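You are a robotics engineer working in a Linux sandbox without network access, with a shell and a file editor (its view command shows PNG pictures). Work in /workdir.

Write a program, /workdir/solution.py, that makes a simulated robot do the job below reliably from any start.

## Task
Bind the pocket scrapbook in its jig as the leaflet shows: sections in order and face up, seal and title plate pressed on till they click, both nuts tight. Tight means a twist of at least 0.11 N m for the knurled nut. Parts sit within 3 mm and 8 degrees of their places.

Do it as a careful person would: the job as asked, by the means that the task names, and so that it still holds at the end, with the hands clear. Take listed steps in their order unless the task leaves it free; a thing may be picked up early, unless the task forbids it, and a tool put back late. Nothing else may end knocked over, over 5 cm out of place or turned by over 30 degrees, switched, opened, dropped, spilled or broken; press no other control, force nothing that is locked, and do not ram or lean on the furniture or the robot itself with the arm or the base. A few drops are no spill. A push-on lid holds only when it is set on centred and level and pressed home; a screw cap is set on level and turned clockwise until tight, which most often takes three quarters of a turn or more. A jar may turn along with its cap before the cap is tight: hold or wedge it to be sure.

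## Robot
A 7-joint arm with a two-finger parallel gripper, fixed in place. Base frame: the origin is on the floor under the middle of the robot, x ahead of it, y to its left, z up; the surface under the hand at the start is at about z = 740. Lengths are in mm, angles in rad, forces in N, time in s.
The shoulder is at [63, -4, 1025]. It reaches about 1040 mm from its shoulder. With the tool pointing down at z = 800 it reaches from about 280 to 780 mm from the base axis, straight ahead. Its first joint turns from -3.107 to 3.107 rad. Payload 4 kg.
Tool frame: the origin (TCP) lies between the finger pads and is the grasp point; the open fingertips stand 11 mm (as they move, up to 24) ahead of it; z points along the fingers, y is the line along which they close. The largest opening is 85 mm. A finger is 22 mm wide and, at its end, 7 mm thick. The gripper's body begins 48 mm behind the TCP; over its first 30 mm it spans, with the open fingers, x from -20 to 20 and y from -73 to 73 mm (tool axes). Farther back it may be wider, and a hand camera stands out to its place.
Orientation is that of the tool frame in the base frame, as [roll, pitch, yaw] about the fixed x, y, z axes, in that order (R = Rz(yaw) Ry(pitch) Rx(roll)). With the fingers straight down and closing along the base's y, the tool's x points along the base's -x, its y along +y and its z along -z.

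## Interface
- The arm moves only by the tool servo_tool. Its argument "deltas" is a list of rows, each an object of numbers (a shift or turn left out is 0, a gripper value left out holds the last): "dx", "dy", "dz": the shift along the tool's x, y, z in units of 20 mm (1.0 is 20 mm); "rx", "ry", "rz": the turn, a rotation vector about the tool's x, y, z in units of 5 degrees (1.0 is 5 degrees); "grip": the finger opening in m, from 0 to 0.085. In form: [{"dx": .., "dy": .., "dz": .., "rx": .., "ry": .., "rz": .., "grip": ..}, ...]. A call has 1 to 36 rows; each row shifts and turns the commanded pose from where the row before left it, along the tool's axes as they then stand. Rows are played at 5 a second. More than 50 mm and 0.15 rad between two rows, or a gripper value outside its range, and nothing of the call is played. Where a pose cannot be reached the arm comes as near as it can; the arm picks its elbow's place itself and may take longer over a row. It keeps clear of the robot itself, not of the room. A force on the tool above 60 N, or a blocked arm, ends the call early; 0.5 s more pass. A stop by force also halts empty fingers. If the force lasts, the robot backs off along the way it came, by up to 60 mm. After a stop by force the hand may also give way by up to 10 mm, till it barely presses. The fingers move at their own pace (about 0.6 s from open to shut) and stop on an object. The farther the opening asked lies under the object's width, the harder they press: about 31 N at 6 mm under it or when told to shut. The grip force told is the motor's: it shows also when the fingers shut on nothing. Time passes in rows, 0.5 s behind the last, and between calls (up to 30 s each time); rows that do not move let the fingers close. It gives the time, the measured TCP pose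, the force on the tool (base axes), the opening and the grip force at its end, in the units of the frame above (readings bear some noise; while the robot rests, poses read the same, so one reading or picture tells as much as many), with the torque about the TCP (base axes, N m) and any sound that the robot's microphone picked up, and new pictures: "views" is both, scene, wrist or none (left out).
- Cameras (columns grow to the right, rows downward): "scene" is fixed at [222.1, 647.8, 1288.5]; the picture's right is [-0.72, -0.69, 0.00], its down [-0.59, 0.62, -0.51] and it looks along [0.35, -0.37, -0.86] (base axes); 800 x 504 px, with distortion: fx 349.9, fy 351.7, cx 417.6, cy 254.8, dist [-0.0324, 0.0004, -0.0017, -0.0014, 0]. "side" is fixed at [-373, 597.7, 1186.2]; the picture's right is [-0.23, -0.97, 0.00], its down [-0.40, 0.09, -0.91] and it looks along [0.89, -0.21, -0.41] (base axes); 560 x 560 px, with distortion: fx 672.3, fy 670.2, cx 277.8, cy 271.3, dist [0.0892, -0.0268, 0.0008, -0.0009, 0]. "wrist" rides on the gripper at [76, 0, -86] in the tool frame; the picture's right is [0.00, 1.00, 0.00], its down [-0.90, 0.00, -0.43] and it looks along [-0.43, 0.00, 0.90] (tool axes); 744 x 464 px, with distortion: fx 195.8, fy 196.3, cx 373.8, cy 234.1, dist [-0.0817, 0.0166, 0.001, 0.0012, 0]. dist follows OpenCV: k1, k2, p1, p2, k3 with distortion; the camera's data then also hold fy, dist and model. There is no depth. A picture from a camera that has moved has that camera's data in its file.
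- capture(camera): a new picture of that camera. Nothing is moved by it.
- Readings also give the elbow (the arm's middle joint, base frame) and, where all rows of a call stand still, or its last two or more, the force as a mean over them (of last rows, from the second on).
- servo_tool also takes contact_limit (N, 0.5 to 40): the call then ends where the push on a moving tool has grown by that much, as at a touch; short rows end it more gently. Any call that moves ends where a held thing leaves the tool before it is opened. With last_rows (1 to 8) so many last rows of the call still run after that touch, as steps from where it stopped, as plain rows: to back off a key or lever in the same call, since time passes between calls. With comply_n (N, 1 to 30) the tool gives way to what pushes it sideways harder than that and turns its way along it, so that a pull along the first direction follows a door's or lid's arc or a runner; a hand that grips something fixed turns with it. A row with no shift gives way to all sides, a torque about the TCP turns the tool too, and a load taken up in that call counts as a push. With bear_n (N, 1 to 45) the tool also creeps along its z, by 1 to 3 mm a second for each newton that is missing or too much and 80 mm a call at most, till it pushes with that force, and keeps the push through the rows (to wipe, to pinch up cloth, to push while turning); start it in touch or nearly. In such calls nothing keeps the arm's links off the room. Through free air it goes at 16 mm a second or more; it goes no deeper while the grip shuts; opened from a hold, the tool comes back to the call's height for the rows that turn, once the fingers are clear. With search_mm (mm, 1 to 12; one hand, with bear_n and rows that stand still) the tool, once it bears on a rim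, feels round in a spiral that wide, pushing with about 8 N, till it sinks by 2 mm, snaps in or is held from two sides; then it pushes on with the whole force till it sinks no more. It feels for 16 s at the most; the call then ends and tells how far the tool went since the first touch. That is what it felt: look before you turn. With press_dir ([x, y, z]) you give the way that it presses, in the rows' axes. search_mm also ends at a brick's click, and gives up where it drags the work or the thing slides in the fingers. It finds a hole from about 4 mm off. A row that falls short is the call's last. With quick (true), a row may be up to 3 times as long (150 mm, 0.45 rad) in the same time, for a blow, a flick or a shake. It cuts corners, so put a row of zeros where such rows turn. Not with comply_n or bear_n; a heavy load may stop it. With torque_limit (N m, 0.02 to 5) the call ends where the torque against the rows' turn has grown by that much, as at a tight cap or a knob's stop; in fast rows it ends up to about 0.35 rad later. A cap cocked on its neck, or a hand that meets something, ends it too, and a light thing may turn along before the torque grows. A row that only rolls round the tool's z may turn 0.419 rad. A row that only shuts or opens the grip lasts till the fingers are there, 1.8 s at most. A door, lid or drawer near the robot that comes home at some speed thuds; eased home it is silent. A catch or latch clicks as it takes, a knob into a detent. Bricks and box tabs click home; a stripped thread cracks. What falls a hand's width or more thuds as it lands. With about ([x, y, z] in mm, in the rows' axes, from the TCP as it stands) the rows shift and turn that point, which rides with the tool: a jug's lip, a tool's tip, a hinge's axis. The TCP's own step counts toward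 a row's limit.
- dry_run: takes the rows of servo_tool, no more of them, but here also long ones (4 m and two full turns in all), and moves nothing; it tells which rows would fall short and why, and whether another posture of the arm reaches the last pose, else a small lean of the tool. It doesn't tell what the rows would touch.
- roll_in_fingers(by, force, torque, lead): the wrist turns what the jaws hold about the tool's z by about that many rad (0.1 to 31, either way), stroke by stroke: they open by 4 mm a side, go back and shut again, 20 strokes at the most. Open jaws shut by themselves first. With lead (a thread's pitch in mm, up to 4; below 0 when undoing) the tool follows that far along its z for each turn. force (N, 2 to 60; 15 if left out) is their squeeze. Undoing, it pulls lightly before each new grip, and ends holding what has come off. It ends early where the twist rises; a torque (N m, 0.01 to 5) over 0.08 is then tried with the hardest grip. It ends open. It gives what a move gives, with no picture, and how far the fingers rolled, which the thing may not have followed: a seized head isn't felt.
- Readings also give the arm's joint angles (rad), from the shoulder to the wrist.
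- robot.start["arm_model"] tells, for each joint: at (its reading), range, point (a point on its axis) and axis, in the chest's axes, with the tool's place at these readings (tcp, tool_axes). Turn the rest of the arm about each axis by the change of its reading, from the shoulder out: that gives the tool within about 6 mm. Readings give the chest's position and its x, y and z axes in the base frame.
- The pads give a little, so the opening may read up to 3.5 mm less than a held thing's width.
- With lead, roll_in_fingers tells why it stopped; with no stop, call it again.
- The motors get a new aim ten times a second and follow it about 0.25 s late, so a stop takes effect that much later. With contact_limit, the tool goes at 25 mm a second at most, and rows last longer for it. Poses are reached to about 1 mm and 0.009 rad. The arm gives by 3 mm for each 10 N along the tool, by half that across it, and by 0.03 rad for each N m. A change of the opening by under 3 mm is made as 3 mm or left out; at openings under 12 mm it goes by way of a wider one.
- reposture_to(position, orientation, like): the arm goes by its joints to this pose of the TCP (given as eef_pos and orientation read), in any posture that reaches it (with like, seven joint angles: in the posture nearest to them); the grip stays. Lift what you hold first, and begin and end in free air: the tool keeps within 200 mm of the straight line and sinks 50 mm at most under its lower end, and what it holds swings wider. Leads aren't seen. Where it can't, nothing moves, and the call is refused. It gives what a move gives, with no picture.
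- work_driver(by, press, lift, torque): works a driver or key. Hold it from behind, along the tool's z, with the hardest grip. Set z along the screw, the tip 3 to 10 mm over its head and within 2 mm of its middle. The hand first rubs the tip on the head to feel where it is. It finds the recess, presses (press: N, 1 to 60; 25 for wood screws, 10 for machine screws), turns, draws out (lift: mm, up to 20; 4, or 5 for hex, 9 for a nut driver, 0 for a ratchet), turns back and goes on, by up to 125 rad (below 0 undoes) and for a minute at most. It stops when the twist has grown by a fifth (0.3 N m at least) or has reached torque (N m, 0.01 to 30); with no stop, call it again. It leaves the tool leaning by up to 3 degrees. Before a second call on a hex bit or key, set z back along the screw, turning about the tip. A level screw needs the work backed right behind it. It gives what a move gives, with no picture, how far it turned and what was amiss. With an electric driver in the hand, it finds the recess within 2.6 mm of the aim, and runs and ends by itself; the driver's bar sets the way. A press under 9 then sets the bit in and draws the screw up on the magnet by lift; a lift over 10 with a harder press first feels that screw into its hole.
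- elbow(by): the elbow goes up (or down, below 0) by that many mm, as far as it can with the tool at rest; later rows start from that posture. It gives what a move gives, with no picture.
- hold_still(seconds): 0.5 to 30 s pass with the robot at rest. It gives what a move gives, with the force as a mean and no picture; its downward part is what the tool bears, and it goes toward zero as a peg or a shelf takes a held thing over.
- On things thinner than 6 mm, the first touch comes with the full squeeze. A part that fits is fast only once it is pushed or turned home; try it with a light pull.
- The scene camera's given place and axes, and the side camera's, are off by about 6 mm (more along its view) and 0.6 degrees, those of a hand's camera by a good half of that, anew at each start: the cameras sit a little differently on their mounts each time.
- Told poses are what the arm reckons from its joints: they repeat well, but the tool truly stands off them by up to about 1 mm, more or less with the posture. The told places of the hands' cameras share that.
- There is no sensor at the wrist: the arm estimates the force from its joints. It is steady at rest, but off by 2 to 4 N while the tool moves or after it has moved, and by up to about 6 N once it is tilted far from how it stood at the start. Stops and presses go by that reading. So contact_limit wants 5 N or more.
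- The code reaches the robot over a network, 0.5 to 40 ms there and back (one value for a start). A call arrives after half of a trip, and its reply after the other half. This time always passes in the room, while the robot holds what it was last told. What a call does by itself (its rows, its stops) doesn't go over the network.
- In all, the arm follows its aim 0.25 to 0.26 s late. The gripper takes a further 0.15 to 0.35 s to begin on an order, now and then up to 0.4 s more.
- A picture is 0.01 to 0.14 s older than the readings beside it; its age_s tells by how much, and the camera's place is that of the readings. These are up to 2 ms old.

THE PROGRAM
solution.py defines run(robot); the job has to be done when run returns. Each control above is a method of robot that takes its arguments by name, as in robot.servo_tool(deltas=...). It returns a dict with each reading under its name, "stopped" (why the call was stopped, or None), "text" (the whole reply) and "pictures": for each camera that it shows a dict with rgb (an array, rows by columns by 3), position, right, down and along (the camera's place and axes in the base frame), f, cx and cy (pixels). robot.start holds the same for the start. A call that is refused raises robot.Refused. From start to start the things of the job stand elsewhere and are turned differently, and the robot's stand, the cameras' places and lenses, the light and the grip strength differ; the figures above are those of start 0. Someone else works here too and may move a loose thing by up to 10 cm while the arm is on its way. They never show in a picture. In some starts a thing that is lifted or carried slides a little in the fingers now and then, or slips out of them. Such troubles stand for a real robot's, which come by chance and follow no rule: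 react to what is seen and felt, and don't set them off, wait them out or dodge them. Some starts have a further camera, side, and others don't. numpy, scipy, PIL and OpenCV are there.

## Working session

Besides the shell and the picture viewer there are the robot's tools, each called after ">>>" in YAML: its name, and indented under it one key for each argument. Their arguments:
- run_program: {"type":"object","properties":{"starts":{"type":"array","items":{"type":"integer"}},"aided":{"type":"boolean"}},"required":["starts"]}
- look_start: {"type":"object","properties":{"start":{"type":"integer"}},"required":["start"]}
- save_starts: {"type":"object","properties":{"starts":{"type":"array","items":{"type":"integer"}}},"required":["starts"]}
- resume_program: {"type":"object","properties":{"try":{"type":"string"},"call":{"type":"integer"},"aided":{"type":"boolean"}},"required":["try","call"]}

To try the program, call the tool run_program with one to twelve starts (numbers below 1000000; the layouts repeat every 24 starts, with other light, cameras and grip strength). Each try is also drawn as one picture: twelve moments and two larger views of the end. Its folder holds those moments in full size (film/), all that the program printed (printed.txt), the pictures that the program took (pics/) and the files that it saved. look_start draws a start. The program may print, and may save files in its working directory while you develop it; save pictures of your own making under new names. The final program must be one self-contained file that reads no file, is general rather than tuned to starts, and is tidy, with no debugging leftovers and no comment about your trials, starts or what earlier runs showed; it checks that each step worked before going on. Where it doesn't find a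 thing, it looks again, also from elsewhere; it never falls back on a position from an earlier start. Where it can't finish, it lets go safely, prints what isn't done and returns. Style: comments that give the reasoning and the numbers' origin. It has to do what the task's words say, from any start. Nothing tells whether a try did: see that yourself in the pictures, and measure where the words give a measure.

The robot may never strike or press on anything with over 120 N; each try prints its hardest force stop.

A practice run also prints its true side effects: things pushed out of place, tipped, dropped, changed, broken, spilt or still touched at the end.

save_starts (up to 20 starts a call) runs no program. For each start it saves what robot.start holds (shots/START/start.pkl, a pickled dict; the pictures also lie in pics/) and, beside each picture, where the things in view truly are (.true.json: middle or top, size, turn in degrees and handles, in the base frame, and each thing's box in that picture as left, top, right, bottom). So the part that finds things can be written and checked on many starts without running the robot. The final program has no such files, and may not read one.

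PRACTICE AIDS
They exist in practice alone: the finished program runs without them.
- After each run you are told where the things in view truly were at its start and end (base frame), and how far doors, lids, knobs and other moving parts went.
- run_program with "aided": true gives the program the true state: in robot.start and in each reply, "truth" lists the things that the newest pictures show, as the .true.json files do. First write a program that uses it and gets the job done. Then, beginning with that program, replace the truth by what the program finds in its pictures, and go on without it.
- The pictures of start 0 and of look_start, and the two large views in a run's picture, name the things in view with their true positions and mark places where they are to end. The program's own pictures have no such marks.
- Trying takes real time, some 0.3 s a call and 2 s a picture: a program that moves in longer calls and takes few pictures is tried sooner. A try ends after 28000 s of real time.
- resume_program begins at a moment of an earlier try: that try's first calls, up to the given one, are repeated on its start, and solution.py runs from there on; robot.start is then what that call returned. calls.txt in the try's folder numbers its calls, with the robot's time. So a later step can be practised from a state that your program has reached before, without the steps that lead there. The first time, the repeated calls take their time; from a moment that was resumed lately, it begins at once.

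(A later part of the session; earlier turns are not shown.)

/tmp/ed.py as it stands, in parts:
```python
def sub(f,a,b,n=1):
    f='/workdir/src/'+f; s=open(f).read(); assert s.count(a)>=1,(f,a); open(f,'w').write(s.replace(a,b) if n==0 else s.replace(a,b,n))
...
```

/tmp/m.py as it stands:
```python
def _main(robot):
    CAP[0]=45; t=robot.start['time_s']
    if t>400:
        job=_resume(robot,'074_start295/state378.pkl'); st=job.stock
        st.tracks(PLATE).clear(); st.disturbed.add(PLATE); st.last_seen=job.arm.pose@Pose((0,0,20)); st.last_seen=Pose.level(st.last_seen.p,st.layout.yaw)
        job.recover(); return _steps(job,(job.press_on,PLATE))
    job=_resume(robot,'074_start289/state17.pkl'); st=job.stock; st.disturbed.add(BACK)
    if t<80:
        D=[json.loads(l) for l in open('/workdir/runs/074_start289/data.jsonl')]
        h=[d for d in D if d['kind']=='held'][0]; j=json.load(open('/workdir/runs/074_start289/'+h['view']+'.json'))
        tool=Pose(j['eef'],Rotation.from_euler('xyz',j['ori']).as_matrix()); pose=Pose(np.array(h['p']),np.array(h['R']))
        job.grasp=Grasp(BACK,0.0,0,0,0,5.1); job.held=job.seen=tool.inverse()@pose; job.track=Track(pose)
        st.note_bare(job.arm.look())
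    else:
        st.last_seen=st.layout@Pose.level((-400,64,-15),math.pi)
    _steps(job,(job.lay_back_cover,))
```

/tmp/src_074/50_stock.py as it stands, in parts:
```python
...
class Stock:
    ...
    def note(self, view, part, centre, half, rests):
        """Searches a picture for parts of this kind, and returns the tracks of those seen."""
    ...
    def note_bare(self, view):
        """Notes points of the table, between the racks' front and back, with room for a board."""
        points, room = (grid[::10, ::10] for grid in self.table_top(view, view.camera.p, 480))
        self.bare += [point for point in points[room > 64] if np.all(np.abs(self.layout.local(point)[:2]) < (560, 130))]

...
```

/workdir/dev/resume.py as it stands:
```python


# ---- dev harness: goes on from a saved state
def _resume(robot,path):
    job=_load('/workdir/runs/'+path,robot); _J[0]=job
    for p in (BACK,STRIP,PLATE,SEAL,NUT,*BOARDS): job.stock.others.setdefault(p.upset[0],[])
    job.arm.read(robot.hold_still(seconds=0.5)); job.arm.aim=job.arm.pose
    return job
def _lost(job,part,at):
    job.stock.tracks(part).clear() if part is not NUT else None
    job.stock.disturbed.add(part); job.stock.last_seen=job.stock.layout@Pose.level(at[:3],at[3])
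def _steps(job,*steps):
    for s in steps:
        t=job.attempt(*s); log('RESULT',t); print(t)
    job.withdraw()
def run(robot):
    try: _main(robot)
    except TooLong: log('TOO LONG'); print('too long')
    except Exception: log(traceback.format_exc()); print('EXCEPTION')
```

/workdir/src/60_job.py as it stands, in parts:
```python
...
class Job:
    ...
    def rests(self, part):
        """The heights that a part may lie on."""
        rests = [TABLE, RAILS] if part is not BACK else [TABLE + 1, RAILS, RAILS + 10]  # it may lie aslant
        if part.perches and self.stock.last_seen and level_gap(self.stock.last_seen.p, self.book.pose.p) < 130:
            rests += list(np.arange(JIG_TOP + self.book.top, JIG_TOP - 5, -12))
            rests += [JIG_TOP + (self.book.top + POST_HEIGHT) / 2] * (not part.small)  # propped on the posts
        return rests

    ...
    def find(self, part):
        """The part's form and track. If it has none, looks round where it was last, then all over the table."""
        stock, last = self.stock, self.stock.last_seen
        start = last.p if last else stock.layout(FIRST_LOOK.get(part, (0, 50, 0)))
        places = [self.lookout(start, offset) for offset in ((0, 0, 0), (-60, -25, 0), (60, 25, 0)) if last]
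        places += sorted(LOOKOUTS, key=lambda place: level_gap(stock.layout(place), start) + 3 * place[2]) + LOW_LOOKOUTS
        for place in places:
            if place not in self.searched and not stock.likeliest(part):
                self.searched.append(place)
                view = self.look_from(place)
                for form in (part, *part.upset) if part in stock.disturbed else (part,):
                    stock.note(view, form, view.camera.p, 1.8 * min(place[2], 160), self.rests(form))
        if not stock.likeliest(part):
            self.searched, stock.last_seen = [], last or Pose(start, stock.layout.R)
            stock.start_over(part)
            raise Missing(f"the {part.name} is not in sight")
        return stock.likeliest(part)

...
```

```bash
cd /workdir; cut -c1-200 runs/077_start289/log.txt | grep -v "note.*\[\]$" | head -70
```

```text
[98 c18 v0] == lay_back_cover cpu 0
[100 c22 v2]   bookfit 2 [0.41 2.33] -1.0 sup 0.86 shown 0.95
[100 c22 v2]   elbow 0.39
[106 c25 v3]   note fallen back cover [('(-349.5,70.2,765.4 y179.0 t7.4)', 0.9)]
[120 c29 v4]   note fallen back cover [('(-349.5,69.9,765.1 y178.9 t7.0)', 0.9)]
[123 c31 v5]   locate q 0.6 (-349.4,69.8,766.1 y178.8 t7.7) from (-349.5,69.9,765.1 y178.9 t7.0)
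[124 c32 v5]  grasp back cover (-349.4,69.8,766.1 y178.8 t7.7) side 180 lean [  0. -20.] roll -92 cover 34.8 open 85 at [42. -0.] doubt 2.0
[133 c36 v5]   grip 65 74.3 [0.0, -1.5, -0.1]
[133 c37 v6]   hold MOVED [-2.6  -0.43  0.32] [-0.24 -0.33 -0.85] sup 0.68 0.7 op 74.3
[134 c38 v6]  SET RIGHT
[134 c38 v6] SETBACK found no place to turn the fallen back cover
[134 c38 v6]  recover NoneType (-387.1,69.7,801.4 y0.8 t15.5) 74.3
[145 c41 v6]   feel put_down True above goal 5.6 side [-0.25  0.05] F [-0.1, -0.2, -0.3]
[147 c43 v6]  SET ASIDE at (-400.4,64.6,757.0 y-0.0 t0.0)
[159 c53 v8]   bookfit 2 [ 0.06 -0.08] 0.1 sup 0.86 shown 0.94
[162 c55 v9]   note fallen back cover [('(-401.6,67.1,756.4 y-0.5 t0.6)', 0.9)]
[166 c57 v10]   locate q 0.59 (-401.0,67.2,757.3 y-0.4 t0.1) from (-401.6,67.1,756.4 y-0.5 t0.6)
[167 c58 v10]  grasp back cover (-401.0,67.2,757.3 y-0.4 t0.1) side 0 lean [ 0. -6.] roll -90 cover 32.9 open 85 at [37.  0.] doubt 2.0
[175 c62 v10]   grip 65 74.3 [0.9, -0.6, -0.1]
[175 c63 v11]   hold [-0.91  0.57 -0.02] [-0.72 -0.92  0.95] sup 0.6 0.61 op 74.3
[177 c64 v11]  SET RIGHT
[177 c64 v11]   roomy (-400.4,64.6,757.0 y33.7 t0.0) tool (-366.8,85.4,767.7 y32.8 t7.0) -57.0
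[181 c66 v11]   feel put_down True above goal 15.6 side [-0.29  0.49] F [0.3, 0.3, 1.5]
[192 c71 v11]   feel reach_down True above goal 8.0 side [1.78 1.07] F [2.0, -1.0, -0.2]
[195 c73 v11]   grip 65 74.3 [2.1, -0.7, -0.8]
[195 c74 v12]   hold MOVED [ 1.29 -0.73 -1.65] [-0.17 -2.96 -0.37] sup 0.59 0.63 op 74.3
[196 c75 v12]   roomy (-400.3,84.6,751.8 y-56.4 t66.6) tool (-388.6,65.2,784.8 y124.7 t70.4) 31.0
[214 c78 v12]   feel put_down True above goal 5.1 side [0.32 0.12] F [-2.0, -1.7, 0.5]
[228 c84 v12]   straighten swivel -0.01
[231 c86 v13]   note back cover [('(-397.9,79.9,744.2 y123.7 t0.1)', 0.88)]
[242 c88 v14]   note back cover [('(-398.0,79.6,744.2 y123.9 t0.2)', 0.88)]
[246 c90 v15]   locate q 0.85 (-398.0,79.8,743.6 y123.8 t0.1) from (-398.0,79.6,744.2 y123.9 t0.2)
[247 c91 v15]  grasp back cover (-398.0,79.8,743.6 y123.8 t0.1) side 0 lean [0. 0.] roll 31 cover 35.0 open 85 at [-19.   0.] doubt 2.4
[256 c95 v15]   grip 65 74.3 [-0.3, -1.0, 0.1]
[256 c96 v16]   hold [ 0.38 -0.09  1.5 ] [-0.09 -0.14  0.21] sup 0.88 0.88 op 74.3
[262 c99 v17]   bookfit 1 [0.87 0.26] -0.1 sup 0.88 shown 0.18
[266 c101 v18]   hold MOVED [-2.14  1.26  0.71] [0.11 3.41 0.88] sup 0.28 0.84 op 74.3
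[266 c101 v18]   bookfit 1 [-0.02  0.05] -0.1 sup 0.88 shown 0.54
[271 c104 v18]   feel lay_back_cover True above goal 7.4 side [0.8 0.3] F [-0.5, 1.1, 1.2]
[274 c109 v20] RESULT None
```

```bash
cd /workdir; cat > /tmp/e3.py <<'E'
import sys; sys.path.insert(0,'/tmp')
from ed import *
sub('60_job.py','''                    stock.note(view, form, view.camera.p, 1.8 * min(place[2], 160), self.rests(form))
''','''                    stock.note(view, form, view.camera.p, 1.8 * min(place[2], 160), self.rests(form))
                if not stock.racks:  # till they are known, only the bare table can take a part
                    stock.note_bare(view)
''')
E
python /tmp/e3.py; bash dev/build.sh dev/log.py dev/resume.py /tmp/m.py
```

```text
2889 solution.py
```

>>> resume_program:
  try: "074_start295"
  call: 396

```text
start 295: the program ran to its end; ended at 639 s after 70 calls; force stops 0; side effects: none; picture: runs/078_start295/film.png
truly, at the start (base frame, mm): binding jig middle [361.0, 525.0, 751.0], turned 6.0 degrees; back cover middle [-43.0, 523.0, 774.0], turned 102.0 degrees; road map section middle [604.0, 518.0, 753.0], turned 1.0 degrees; marbled section middle [37.0, 395.0, 753.0], turned -3.0 degrees; ledger section middle [612.0, 379.0, 753.0], turned 5.0 degrees; bus ticket section middle [223.0, 522.0, 753.0], turned -5.0 degrees; postage section middle [691.0, 523.0, 753.0], turned 1.0 degrees; music section middle [125.0, 389.0, 753.0], turned -3.0 degrees; blue patterned section middle [516.0, 513.0, 753.0], turned 5.0 degrees; moth section middle [47.0, 535.0, 753.0], turned -5.0 degrees; dictionary section middle [699.0, 384.0, 753.0], turned 1.0 degrees; shell section middle [135.0, 528.0, 753.0], turned -3.0 degrees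; front cover middle [524.0, 374.0, 753.0], turned 3.0 degrees; brass spine strip middle [377.0, 655.0, 752.0], turned 94.0 degrees; bee seal medallion middle [358.0, 350.0, 754.0], turned 9.0 degrees; title plate middle [421.0, 361.0, 753.0], turned 9.0 degrees
truly, at the end (base frame, mm): binding jig middle [361.0, 525.0, 751.0], turned 6.0 degrees; back cover middle [362.0, 525.0, 789.0], turned 6.0 degrees; road map section middle [362.0, 526.0, 763.0], turned 6.0 degrees; marbled section middle [362.0, 526.0, 767.0], turned 6.0 degrees; ledger section middle [362.0, 525.0, 772.0], turned 6.0 degrees; bus ticket section middle [362.0, 526.0, 776.0], turned 6.0 degrees; postage section middle [362.0, 525.0, 781.0], turned 6.0 degrees; music section middle [361.0, 526.0, 785.0], turned 6.0 degrees; blue patterned section middle [362.0, 526.0, 789.0], turned 6.0 degrees; moth section middle [362.0, 525.0, 794.0], turned 7.0 degrees; dictionary section middle [361.0, 525.0, 798.0], turned 6.0 degrees; shell section middle [362.0, 526.0, 803.0], turned 6.0 degrees; front cover middle [362.0, 526.0, 807.0], turned 6.0 degrees; brass spine strip middle [377.0, 655.0, 752.0], turned 94.0 degrees; bee seal medallion middle [358.0, 350.0, 754.0], turned 9.0 degrees; title plate middle [368.0, 551.0, 811.0], turned 6.0 degrees
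None
```

```bash
cd /workdir; cut -c1-200 runs/078_start295/log.txt | head -90
```

```text
[520 c379 v0]  recover NoneType (38.4,-138.7,787.7 y-0.6 t0.1) 7.1
[524 c380 v0] == press_on title plate cpu 1
[528 c384 v2]   bookfit 2 [ 0.41 -0.41] -0.2 sup 0.69 shown 0.93
[532 c386 v3]   note title plate []
[532 c386 v3]   note overturned title plate [('(36.7,-120.8,744.9 y-0.4 t0.0)', 0.74)]
[538 c388 v4]   note overturned title plate [('(37.2,-121.1,744.8 y0.1 t0.0)', 0.94)]
[540 c390 v5]   locate q 0.89 (37.3,-121.1,745.0 y-0.5 t0.0) from (37.2,-121.1,744.8 y0.1 t0.0)
[540 c390 v5]   locate q 0.32 (41.3,-121.1,745.0 y-0.4 t0.0) from (37.3,-121.1,745.0 y-0.5 t0.0)
[541 c391 v5]  grasp title plate (37.3,-121.1,745.0 y-0.5 t0.0) side 0 lean [0. 0.] roll -44 cover 4.5 open 28 at [0. 0.] doubt 1.1
[544 c393 v5]   feel reach_down True above goal 9.7 side [0.41 0.57] F [1.0, 1.5, 0.6]
[545 c394 v5]   reach_down True (37.3,-121.1,744.5 y-0.5 t0.0) over goal -0.6
[546 c395 v5]   grip 8 18.0 [1.6, 1.6, -1.2]
[546 c396 v6]   hold [-0.14  0.    0.03] [-0.32  0.4   0.08] seen [-0.58 -0.    0.22] sup 0.98 0.99 op 18.0
[548 c397 v6]  SET RIGHT
[548 c397 v6]   roomy (145.5,-166.4,748.9 y123.0 t0.0) tool (145.6,-166.3,768.6 y122.9 t0.5) 90.0
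[555 c399 v6]   feel put_down True above goal 3.6 side [-0.02  0.12] F [0.8, 2.1, -0.1]
[564 c405 v6]   feel reach_down True above goal 9.5 side [-1.3   2.22] F [0.1, 4.1, 1.5]
[565 c406 v6]   reach_down True (145.5,-166.4,748.3 y123.0 t0.0) over goal 0.3
[566 c407 v6]   grip 8 18.0 [0.0, 4.0, 0.9]
[566 c408 v7]   hold [ 0.11  0.   -0.25] [0.03 0.11 0.27] seen [ 0.08  0.   -0.18] sup 0.98 0.97 op 18.0
[567 c409 v7]   roomy (145.5,-166.4,772.1 y-147.0 t66.6) tool (126.2,-178.9,771.3 y32.2 t73.5) -0.0
[580 c412 v7]   feel put_down False above goal -0.3 side [0.38 0.06] F [-1.0, 1.1, 0.0]
[582 c414 v7]   elbow -0.82
[595 c419 v7]   straighten swivel 0.02
[599 c421 v8]   note title plate [('(135.4,-172.5,755.9 y-146.0 t0.0)', 0.63)]
[599 c421 v8]   note overturned title plate []
[604 c423 v9]   note title plate [('(134.1,-171.6,756.0 y-146.3 t0.0)', 0.63)]
[606 c425 v10]   locate q 0.61 (134.6,-171.2,748.0 y-146.0 t0.0) from (134.1,-171.6,756.0 y-146.3 t0.0)
[607 c426 v10]  grasp title plate (134.6,-171.2,748.0 y-146.0 t0.0) side 180 lean [0. 0.] roll 1 cover 4.5 open 28 at [0. 0.] doubt 7.4
[610 c428 v10]   feel reach_down True above goal 10.5 side [-0.3   0.29] F [0.9, -0.1, 2.0]
[611 c429 v10]   reach_down True (134.6,-171.2,748.3 y-146.0 t0.0) over goal 0.3
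[612 c430 v10]   grip 8 18.0 [2.1, 2.3, -0.3]
[612 c431 v11]   hold MOVED [ 0.01 -0.   -0.27] [-0.02 -0.11  0.07] seen [-0.29 -0.   -0.69] sup 0.88 0.79 op 18.0
[619 c434 v12]   bookfit 1 [-0.97  0.54] 0.4 sup 0.68 shown 0.33
[619 c434 v12]   elbow -0.44
[624 c437 v13]   hold [ 0.01 -0.   -0.27] [-0.02 -0.11  0.07] seen [-0.29 -0.   -0.69] sup 0.97 0.99 op 18.0
[624 c437 v13]   bookfit 1 [-0.58 -0.35] 0.3 sup 0.84 shown 0.81
[627 c439 v13]   offer (0, 0, 0) (10.4,24.4,838.5 y-179.9 t0.1) goal (10.3,24.5,833.0 y179.8 t0.1)
[628 c440 v13]   feel press_on True above goal 12.2 side [0.08 0.31] F [1.2, 0.7, 1.7]
[634 c444 v13]   feel touch True above goal 4.5 side [ 0.11 -0.29] F [1.0, 0.9, 2.4]
[634 c444 v13]  TOUCH 0.5
[636 c445 v13]   bear 12 (10.6,24.9,836.4 y179.6 t0.1) [-0.1, -1.3, 11.2] False
[637 c446 v13] HEARD ['heard: snap'] [-2.5, -5.1, 23.5]
[637 c446 v13]   bear 24 (10.2,24.7,836.1 y179.6 t0.2) [-2.5, -5.1, 23.5] True
[638 c447 v13] RESULT None
```

```bash
cd /workdir && grep -n "CAP" dev/log.py | head && wc -l src/*.py && cat dev/build.sh
```

```text
43:CAP=[70]; _n0=[0]
71:    if _n[0]-_n0[0]>CAP[0]: _n0[0]=_n[0]; raise TooLong()
    14 src/00_head.py
   375 src/10_camera.py
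    58 src/15_search.py
   188 src/20_arm.py
   619 src/30_parts.py
   110 src/40_book.py
   280 src/50_stock.py
   163 src/57_grasp.py
   901 src/60_job.py
  2708 total
#!/bin/bash
# build.sh [extra files]: concatenates src/*.py (+extras) into solution.py
cd /workdir; cat src/*.py "$@" > solution.py; python -m py_compile solution.py && wc -l solution.py
```

```bash
cd /workdir && sed -i 's/^CAP=\[70\]/CAP=[110]/' dev/log.py && bash dev/build.sh dev/log.py && cat dev/log.py | head -90
```

```text
2854 solution.py


# ---- dev logging
import json,os,sys,time,traceback
np.set_printoptions(precision=2,suppress=True,linewidth=200)
_n=[0]; _J=[None]; _L=open('log.txt','w')
def log(*a):
    j=_J[0]; print(f"[{j.arm.reply['time_s']:.0f} c{j.arm.calls} v{_n[0]}]" if j else '',*a,file=_L,flush=True)
def save(view,tag,arm=None):
    f=f'v{_n[0]:03d}_{tag}'; _n[0]+=1
    cv2.imwrite(f+'.png',view.rgb[...,::-1].astype(np.uint8),[cv2.IMWRITE_PNG_COMPRESSION,1])
    R=view.told.R
    d=dict(position=view.told.p.tolist(),right=R[:,0].tolist(),down=R[:,1].tolist(),along=R[:,2].tolist(),f=view.focal[0],fy=view.focal[1],cx=view.middle[0],cy=view.middle[1],dist=view.dist.tolist(),opening=view.opening)
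    d.update(eef=view.tool.p.tolist(),ori=Rotation.from_matrix(view.tool.R).as_euler('xyz').tolist(),mount=list(map(float,arm.mount)))
    json.dump(d,open(f+'.json','w')); view.name=f; return view
def P(p,ref=None):
    if ref is None and _J[0].book: ref=_J[0].stock.layout if _J[0].stock else _J[0].book.pose
    q=ref.inverse()@p if ref else p
    return f"({q.p[0]:.1f},{q.p[1]:.1f},{p.p[2]:.1f} y{math.degrees(q.yaw):.1f} t{math.degrees(q.tilt):.1f})"
def hook(cls,name,after=None,before=None):
    old=getattr(cls,name) if cls else globals()[name]
    def new(*a,**k):
        if before: before(*a,**k)
        r=old(*a,**k)
        if after: after(r,*a,**k)
        return r
    if cls: setattr(cls,name,new)
    else: globals()[name]=new
Arm.calls=-1
def _read(r,self,reply):
    self.calls+=1
    if self.stopped and 'as much as was asked' not in self.stopped: log('STOP',self.stopped[:110],P(self.pose),reply['force'],self.opening)
    if 'heard' in reply.get('text',''): log('HEARD',[l for l in reply['text'].splitlines() if 'heard' in l],reply['force'])
hook(Arm,'read',_read)
def _look(r,self):
    self.calls+=1; f=sys._getframe(2)
    while f.f_code.co_name in('look_from','look_closely','new'): f=f.f_back
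    save(r,f.f_code.co_name,self)
hook(Arm,'look',_look)
def _init(r,self,robot): _J[0]=self
hook(Job,'__init__',_init)
hook(Job,'calibrate',lambda r,self,*a:log('cal',r,self.book.pose.p,round(math.degrees(self.book.pose.yaw),2),self.arm.mount*[1,1,1,57.3,57.3,57.3]))
CAP=[110]; _n0=[0]
class TooLong(BaseException): pass
import pickle
_PARTS={p.name:p for p in [v for v in list(globals().values()) if isinstance(v,Part)]+BOARDS+[f for q in (BACK,STRIP,PLATE,SEAL,NUT,*BOARDS) for f in q.upset]}
class _Pk(pickle.Pickler):
    def persistent_id(self,o): return 'C:'+o.__name__ if isinstance(o,type) and globals().get(o.__name__) is o else o.name if isinstance(o,Part) else 'ROBOT' if o is _J[0].arm.robot else 'REPLY' if o is _J[0].arm.reply else 'VIEWS' if o is _J[0].book_views else None
def _dump(job):
    with open(f'state{job.arm.calls}.pkl','wb') as f: _Pk(f).dump(job)
def _load(path,robot):
    class U(pickle.Unpickler):
        def persistent_load(self,n): return globals()[n[2:]] if n[:2]=='C:' else robot if n=='ROBOT' else robot.start if n=='REPLY' else [] if n=='VIEWS' else _PARTS[n]
    return U(open(path,'rb')).load()
def _at(self,step,*a):
    try: _dump(self)
    except Exception as e: log('nodump',e)
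    _n0[0]=_n[0]; log('==',step.__name__,*[getattr(x,'name',x) for x in a],f'cpu {time.process_time():.0f}')
def _loud(f):
    @functools.wraps(f)
    def g(*a,**k):
        try: return f(*a,**k)
        except (Setback,_J[0].arm.robot.Refused): raise
        except Exception: log('EXCEPTION',traceback.format_exc()); print('EXCEPTION caught'); raise
    return g
_att=Job.attempt
Job.attempt=lambda self,step,*a:_att(self,_loud(step),*a)
Job.recover=_loud(Job.recover)
hook(Job,'attempt',before=_at)
def _cap(self):
    if _n[0]-_n0[0]>CAP[0]: _n0[0]=_n[0]; raise TooLong()
hook(Arm,'look',before=_cap)
def _ci(r,self,part):
    t,g=r; log(' grasp',part.name,P(t.pose),'side',round(math.degrees(g.side)),'lean',np.degrees(stance(g.tool)[1][:2]).round(),'roll',round(math.degrees(stance(g.over(t.pose))[0])),'cover',round(g.cover,1),'open',g.opening,'at',g.over(Pose((0,0,0)))((0,0,fingertip(g.width)))[:2].round(),'doubt',round(t.doubt(part),1))
hook(Job,'close_in',_ci)
_D=open('data.jsonl','w')
def rec(kind,view,part,pose,**k):
    print(json.dumps(dict(kind=kind,view=view.name,part=part.name,p=pose.p.tolist(),R=pose.R.tolist(),table=_J[0].stock.table.tolist(),**k)),file=_D,flush=True)
def _me(r,part,views,guess):
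    log('  locate q',round(r.quality,2),P(r.pose),'from',P(guess))
    for v in views: rec('measure',v,part,r.pose,q=r.quality)
hook(Part,'locate',_me)
def _note(r,self,view,part,centre,half,rests):
    for t in r: rec('note',view,part,t.pose,q=t.quality)
    if part not in BOARDS or self.last_seen: log('  note',part.name,[(P(t.pose),round(float(t.quality),2)) for t in r])
hook(Stock,'note',_note)
def _sb(r,self):
    for b in BOARDS:
        t=self.stock.named(b).get(b)
        log('  ',b.name,*((P(t.pose),'q',round(t.quality,2),'doubt',round(t.doubt(b),1),'next',round(min(t.doubt(o) for o in BOARDS if o is not b),1),'rival',round(min(o.doubt(b) for o in self.stock.boards if o is not t),1)) if t else ('NONE',)))
```

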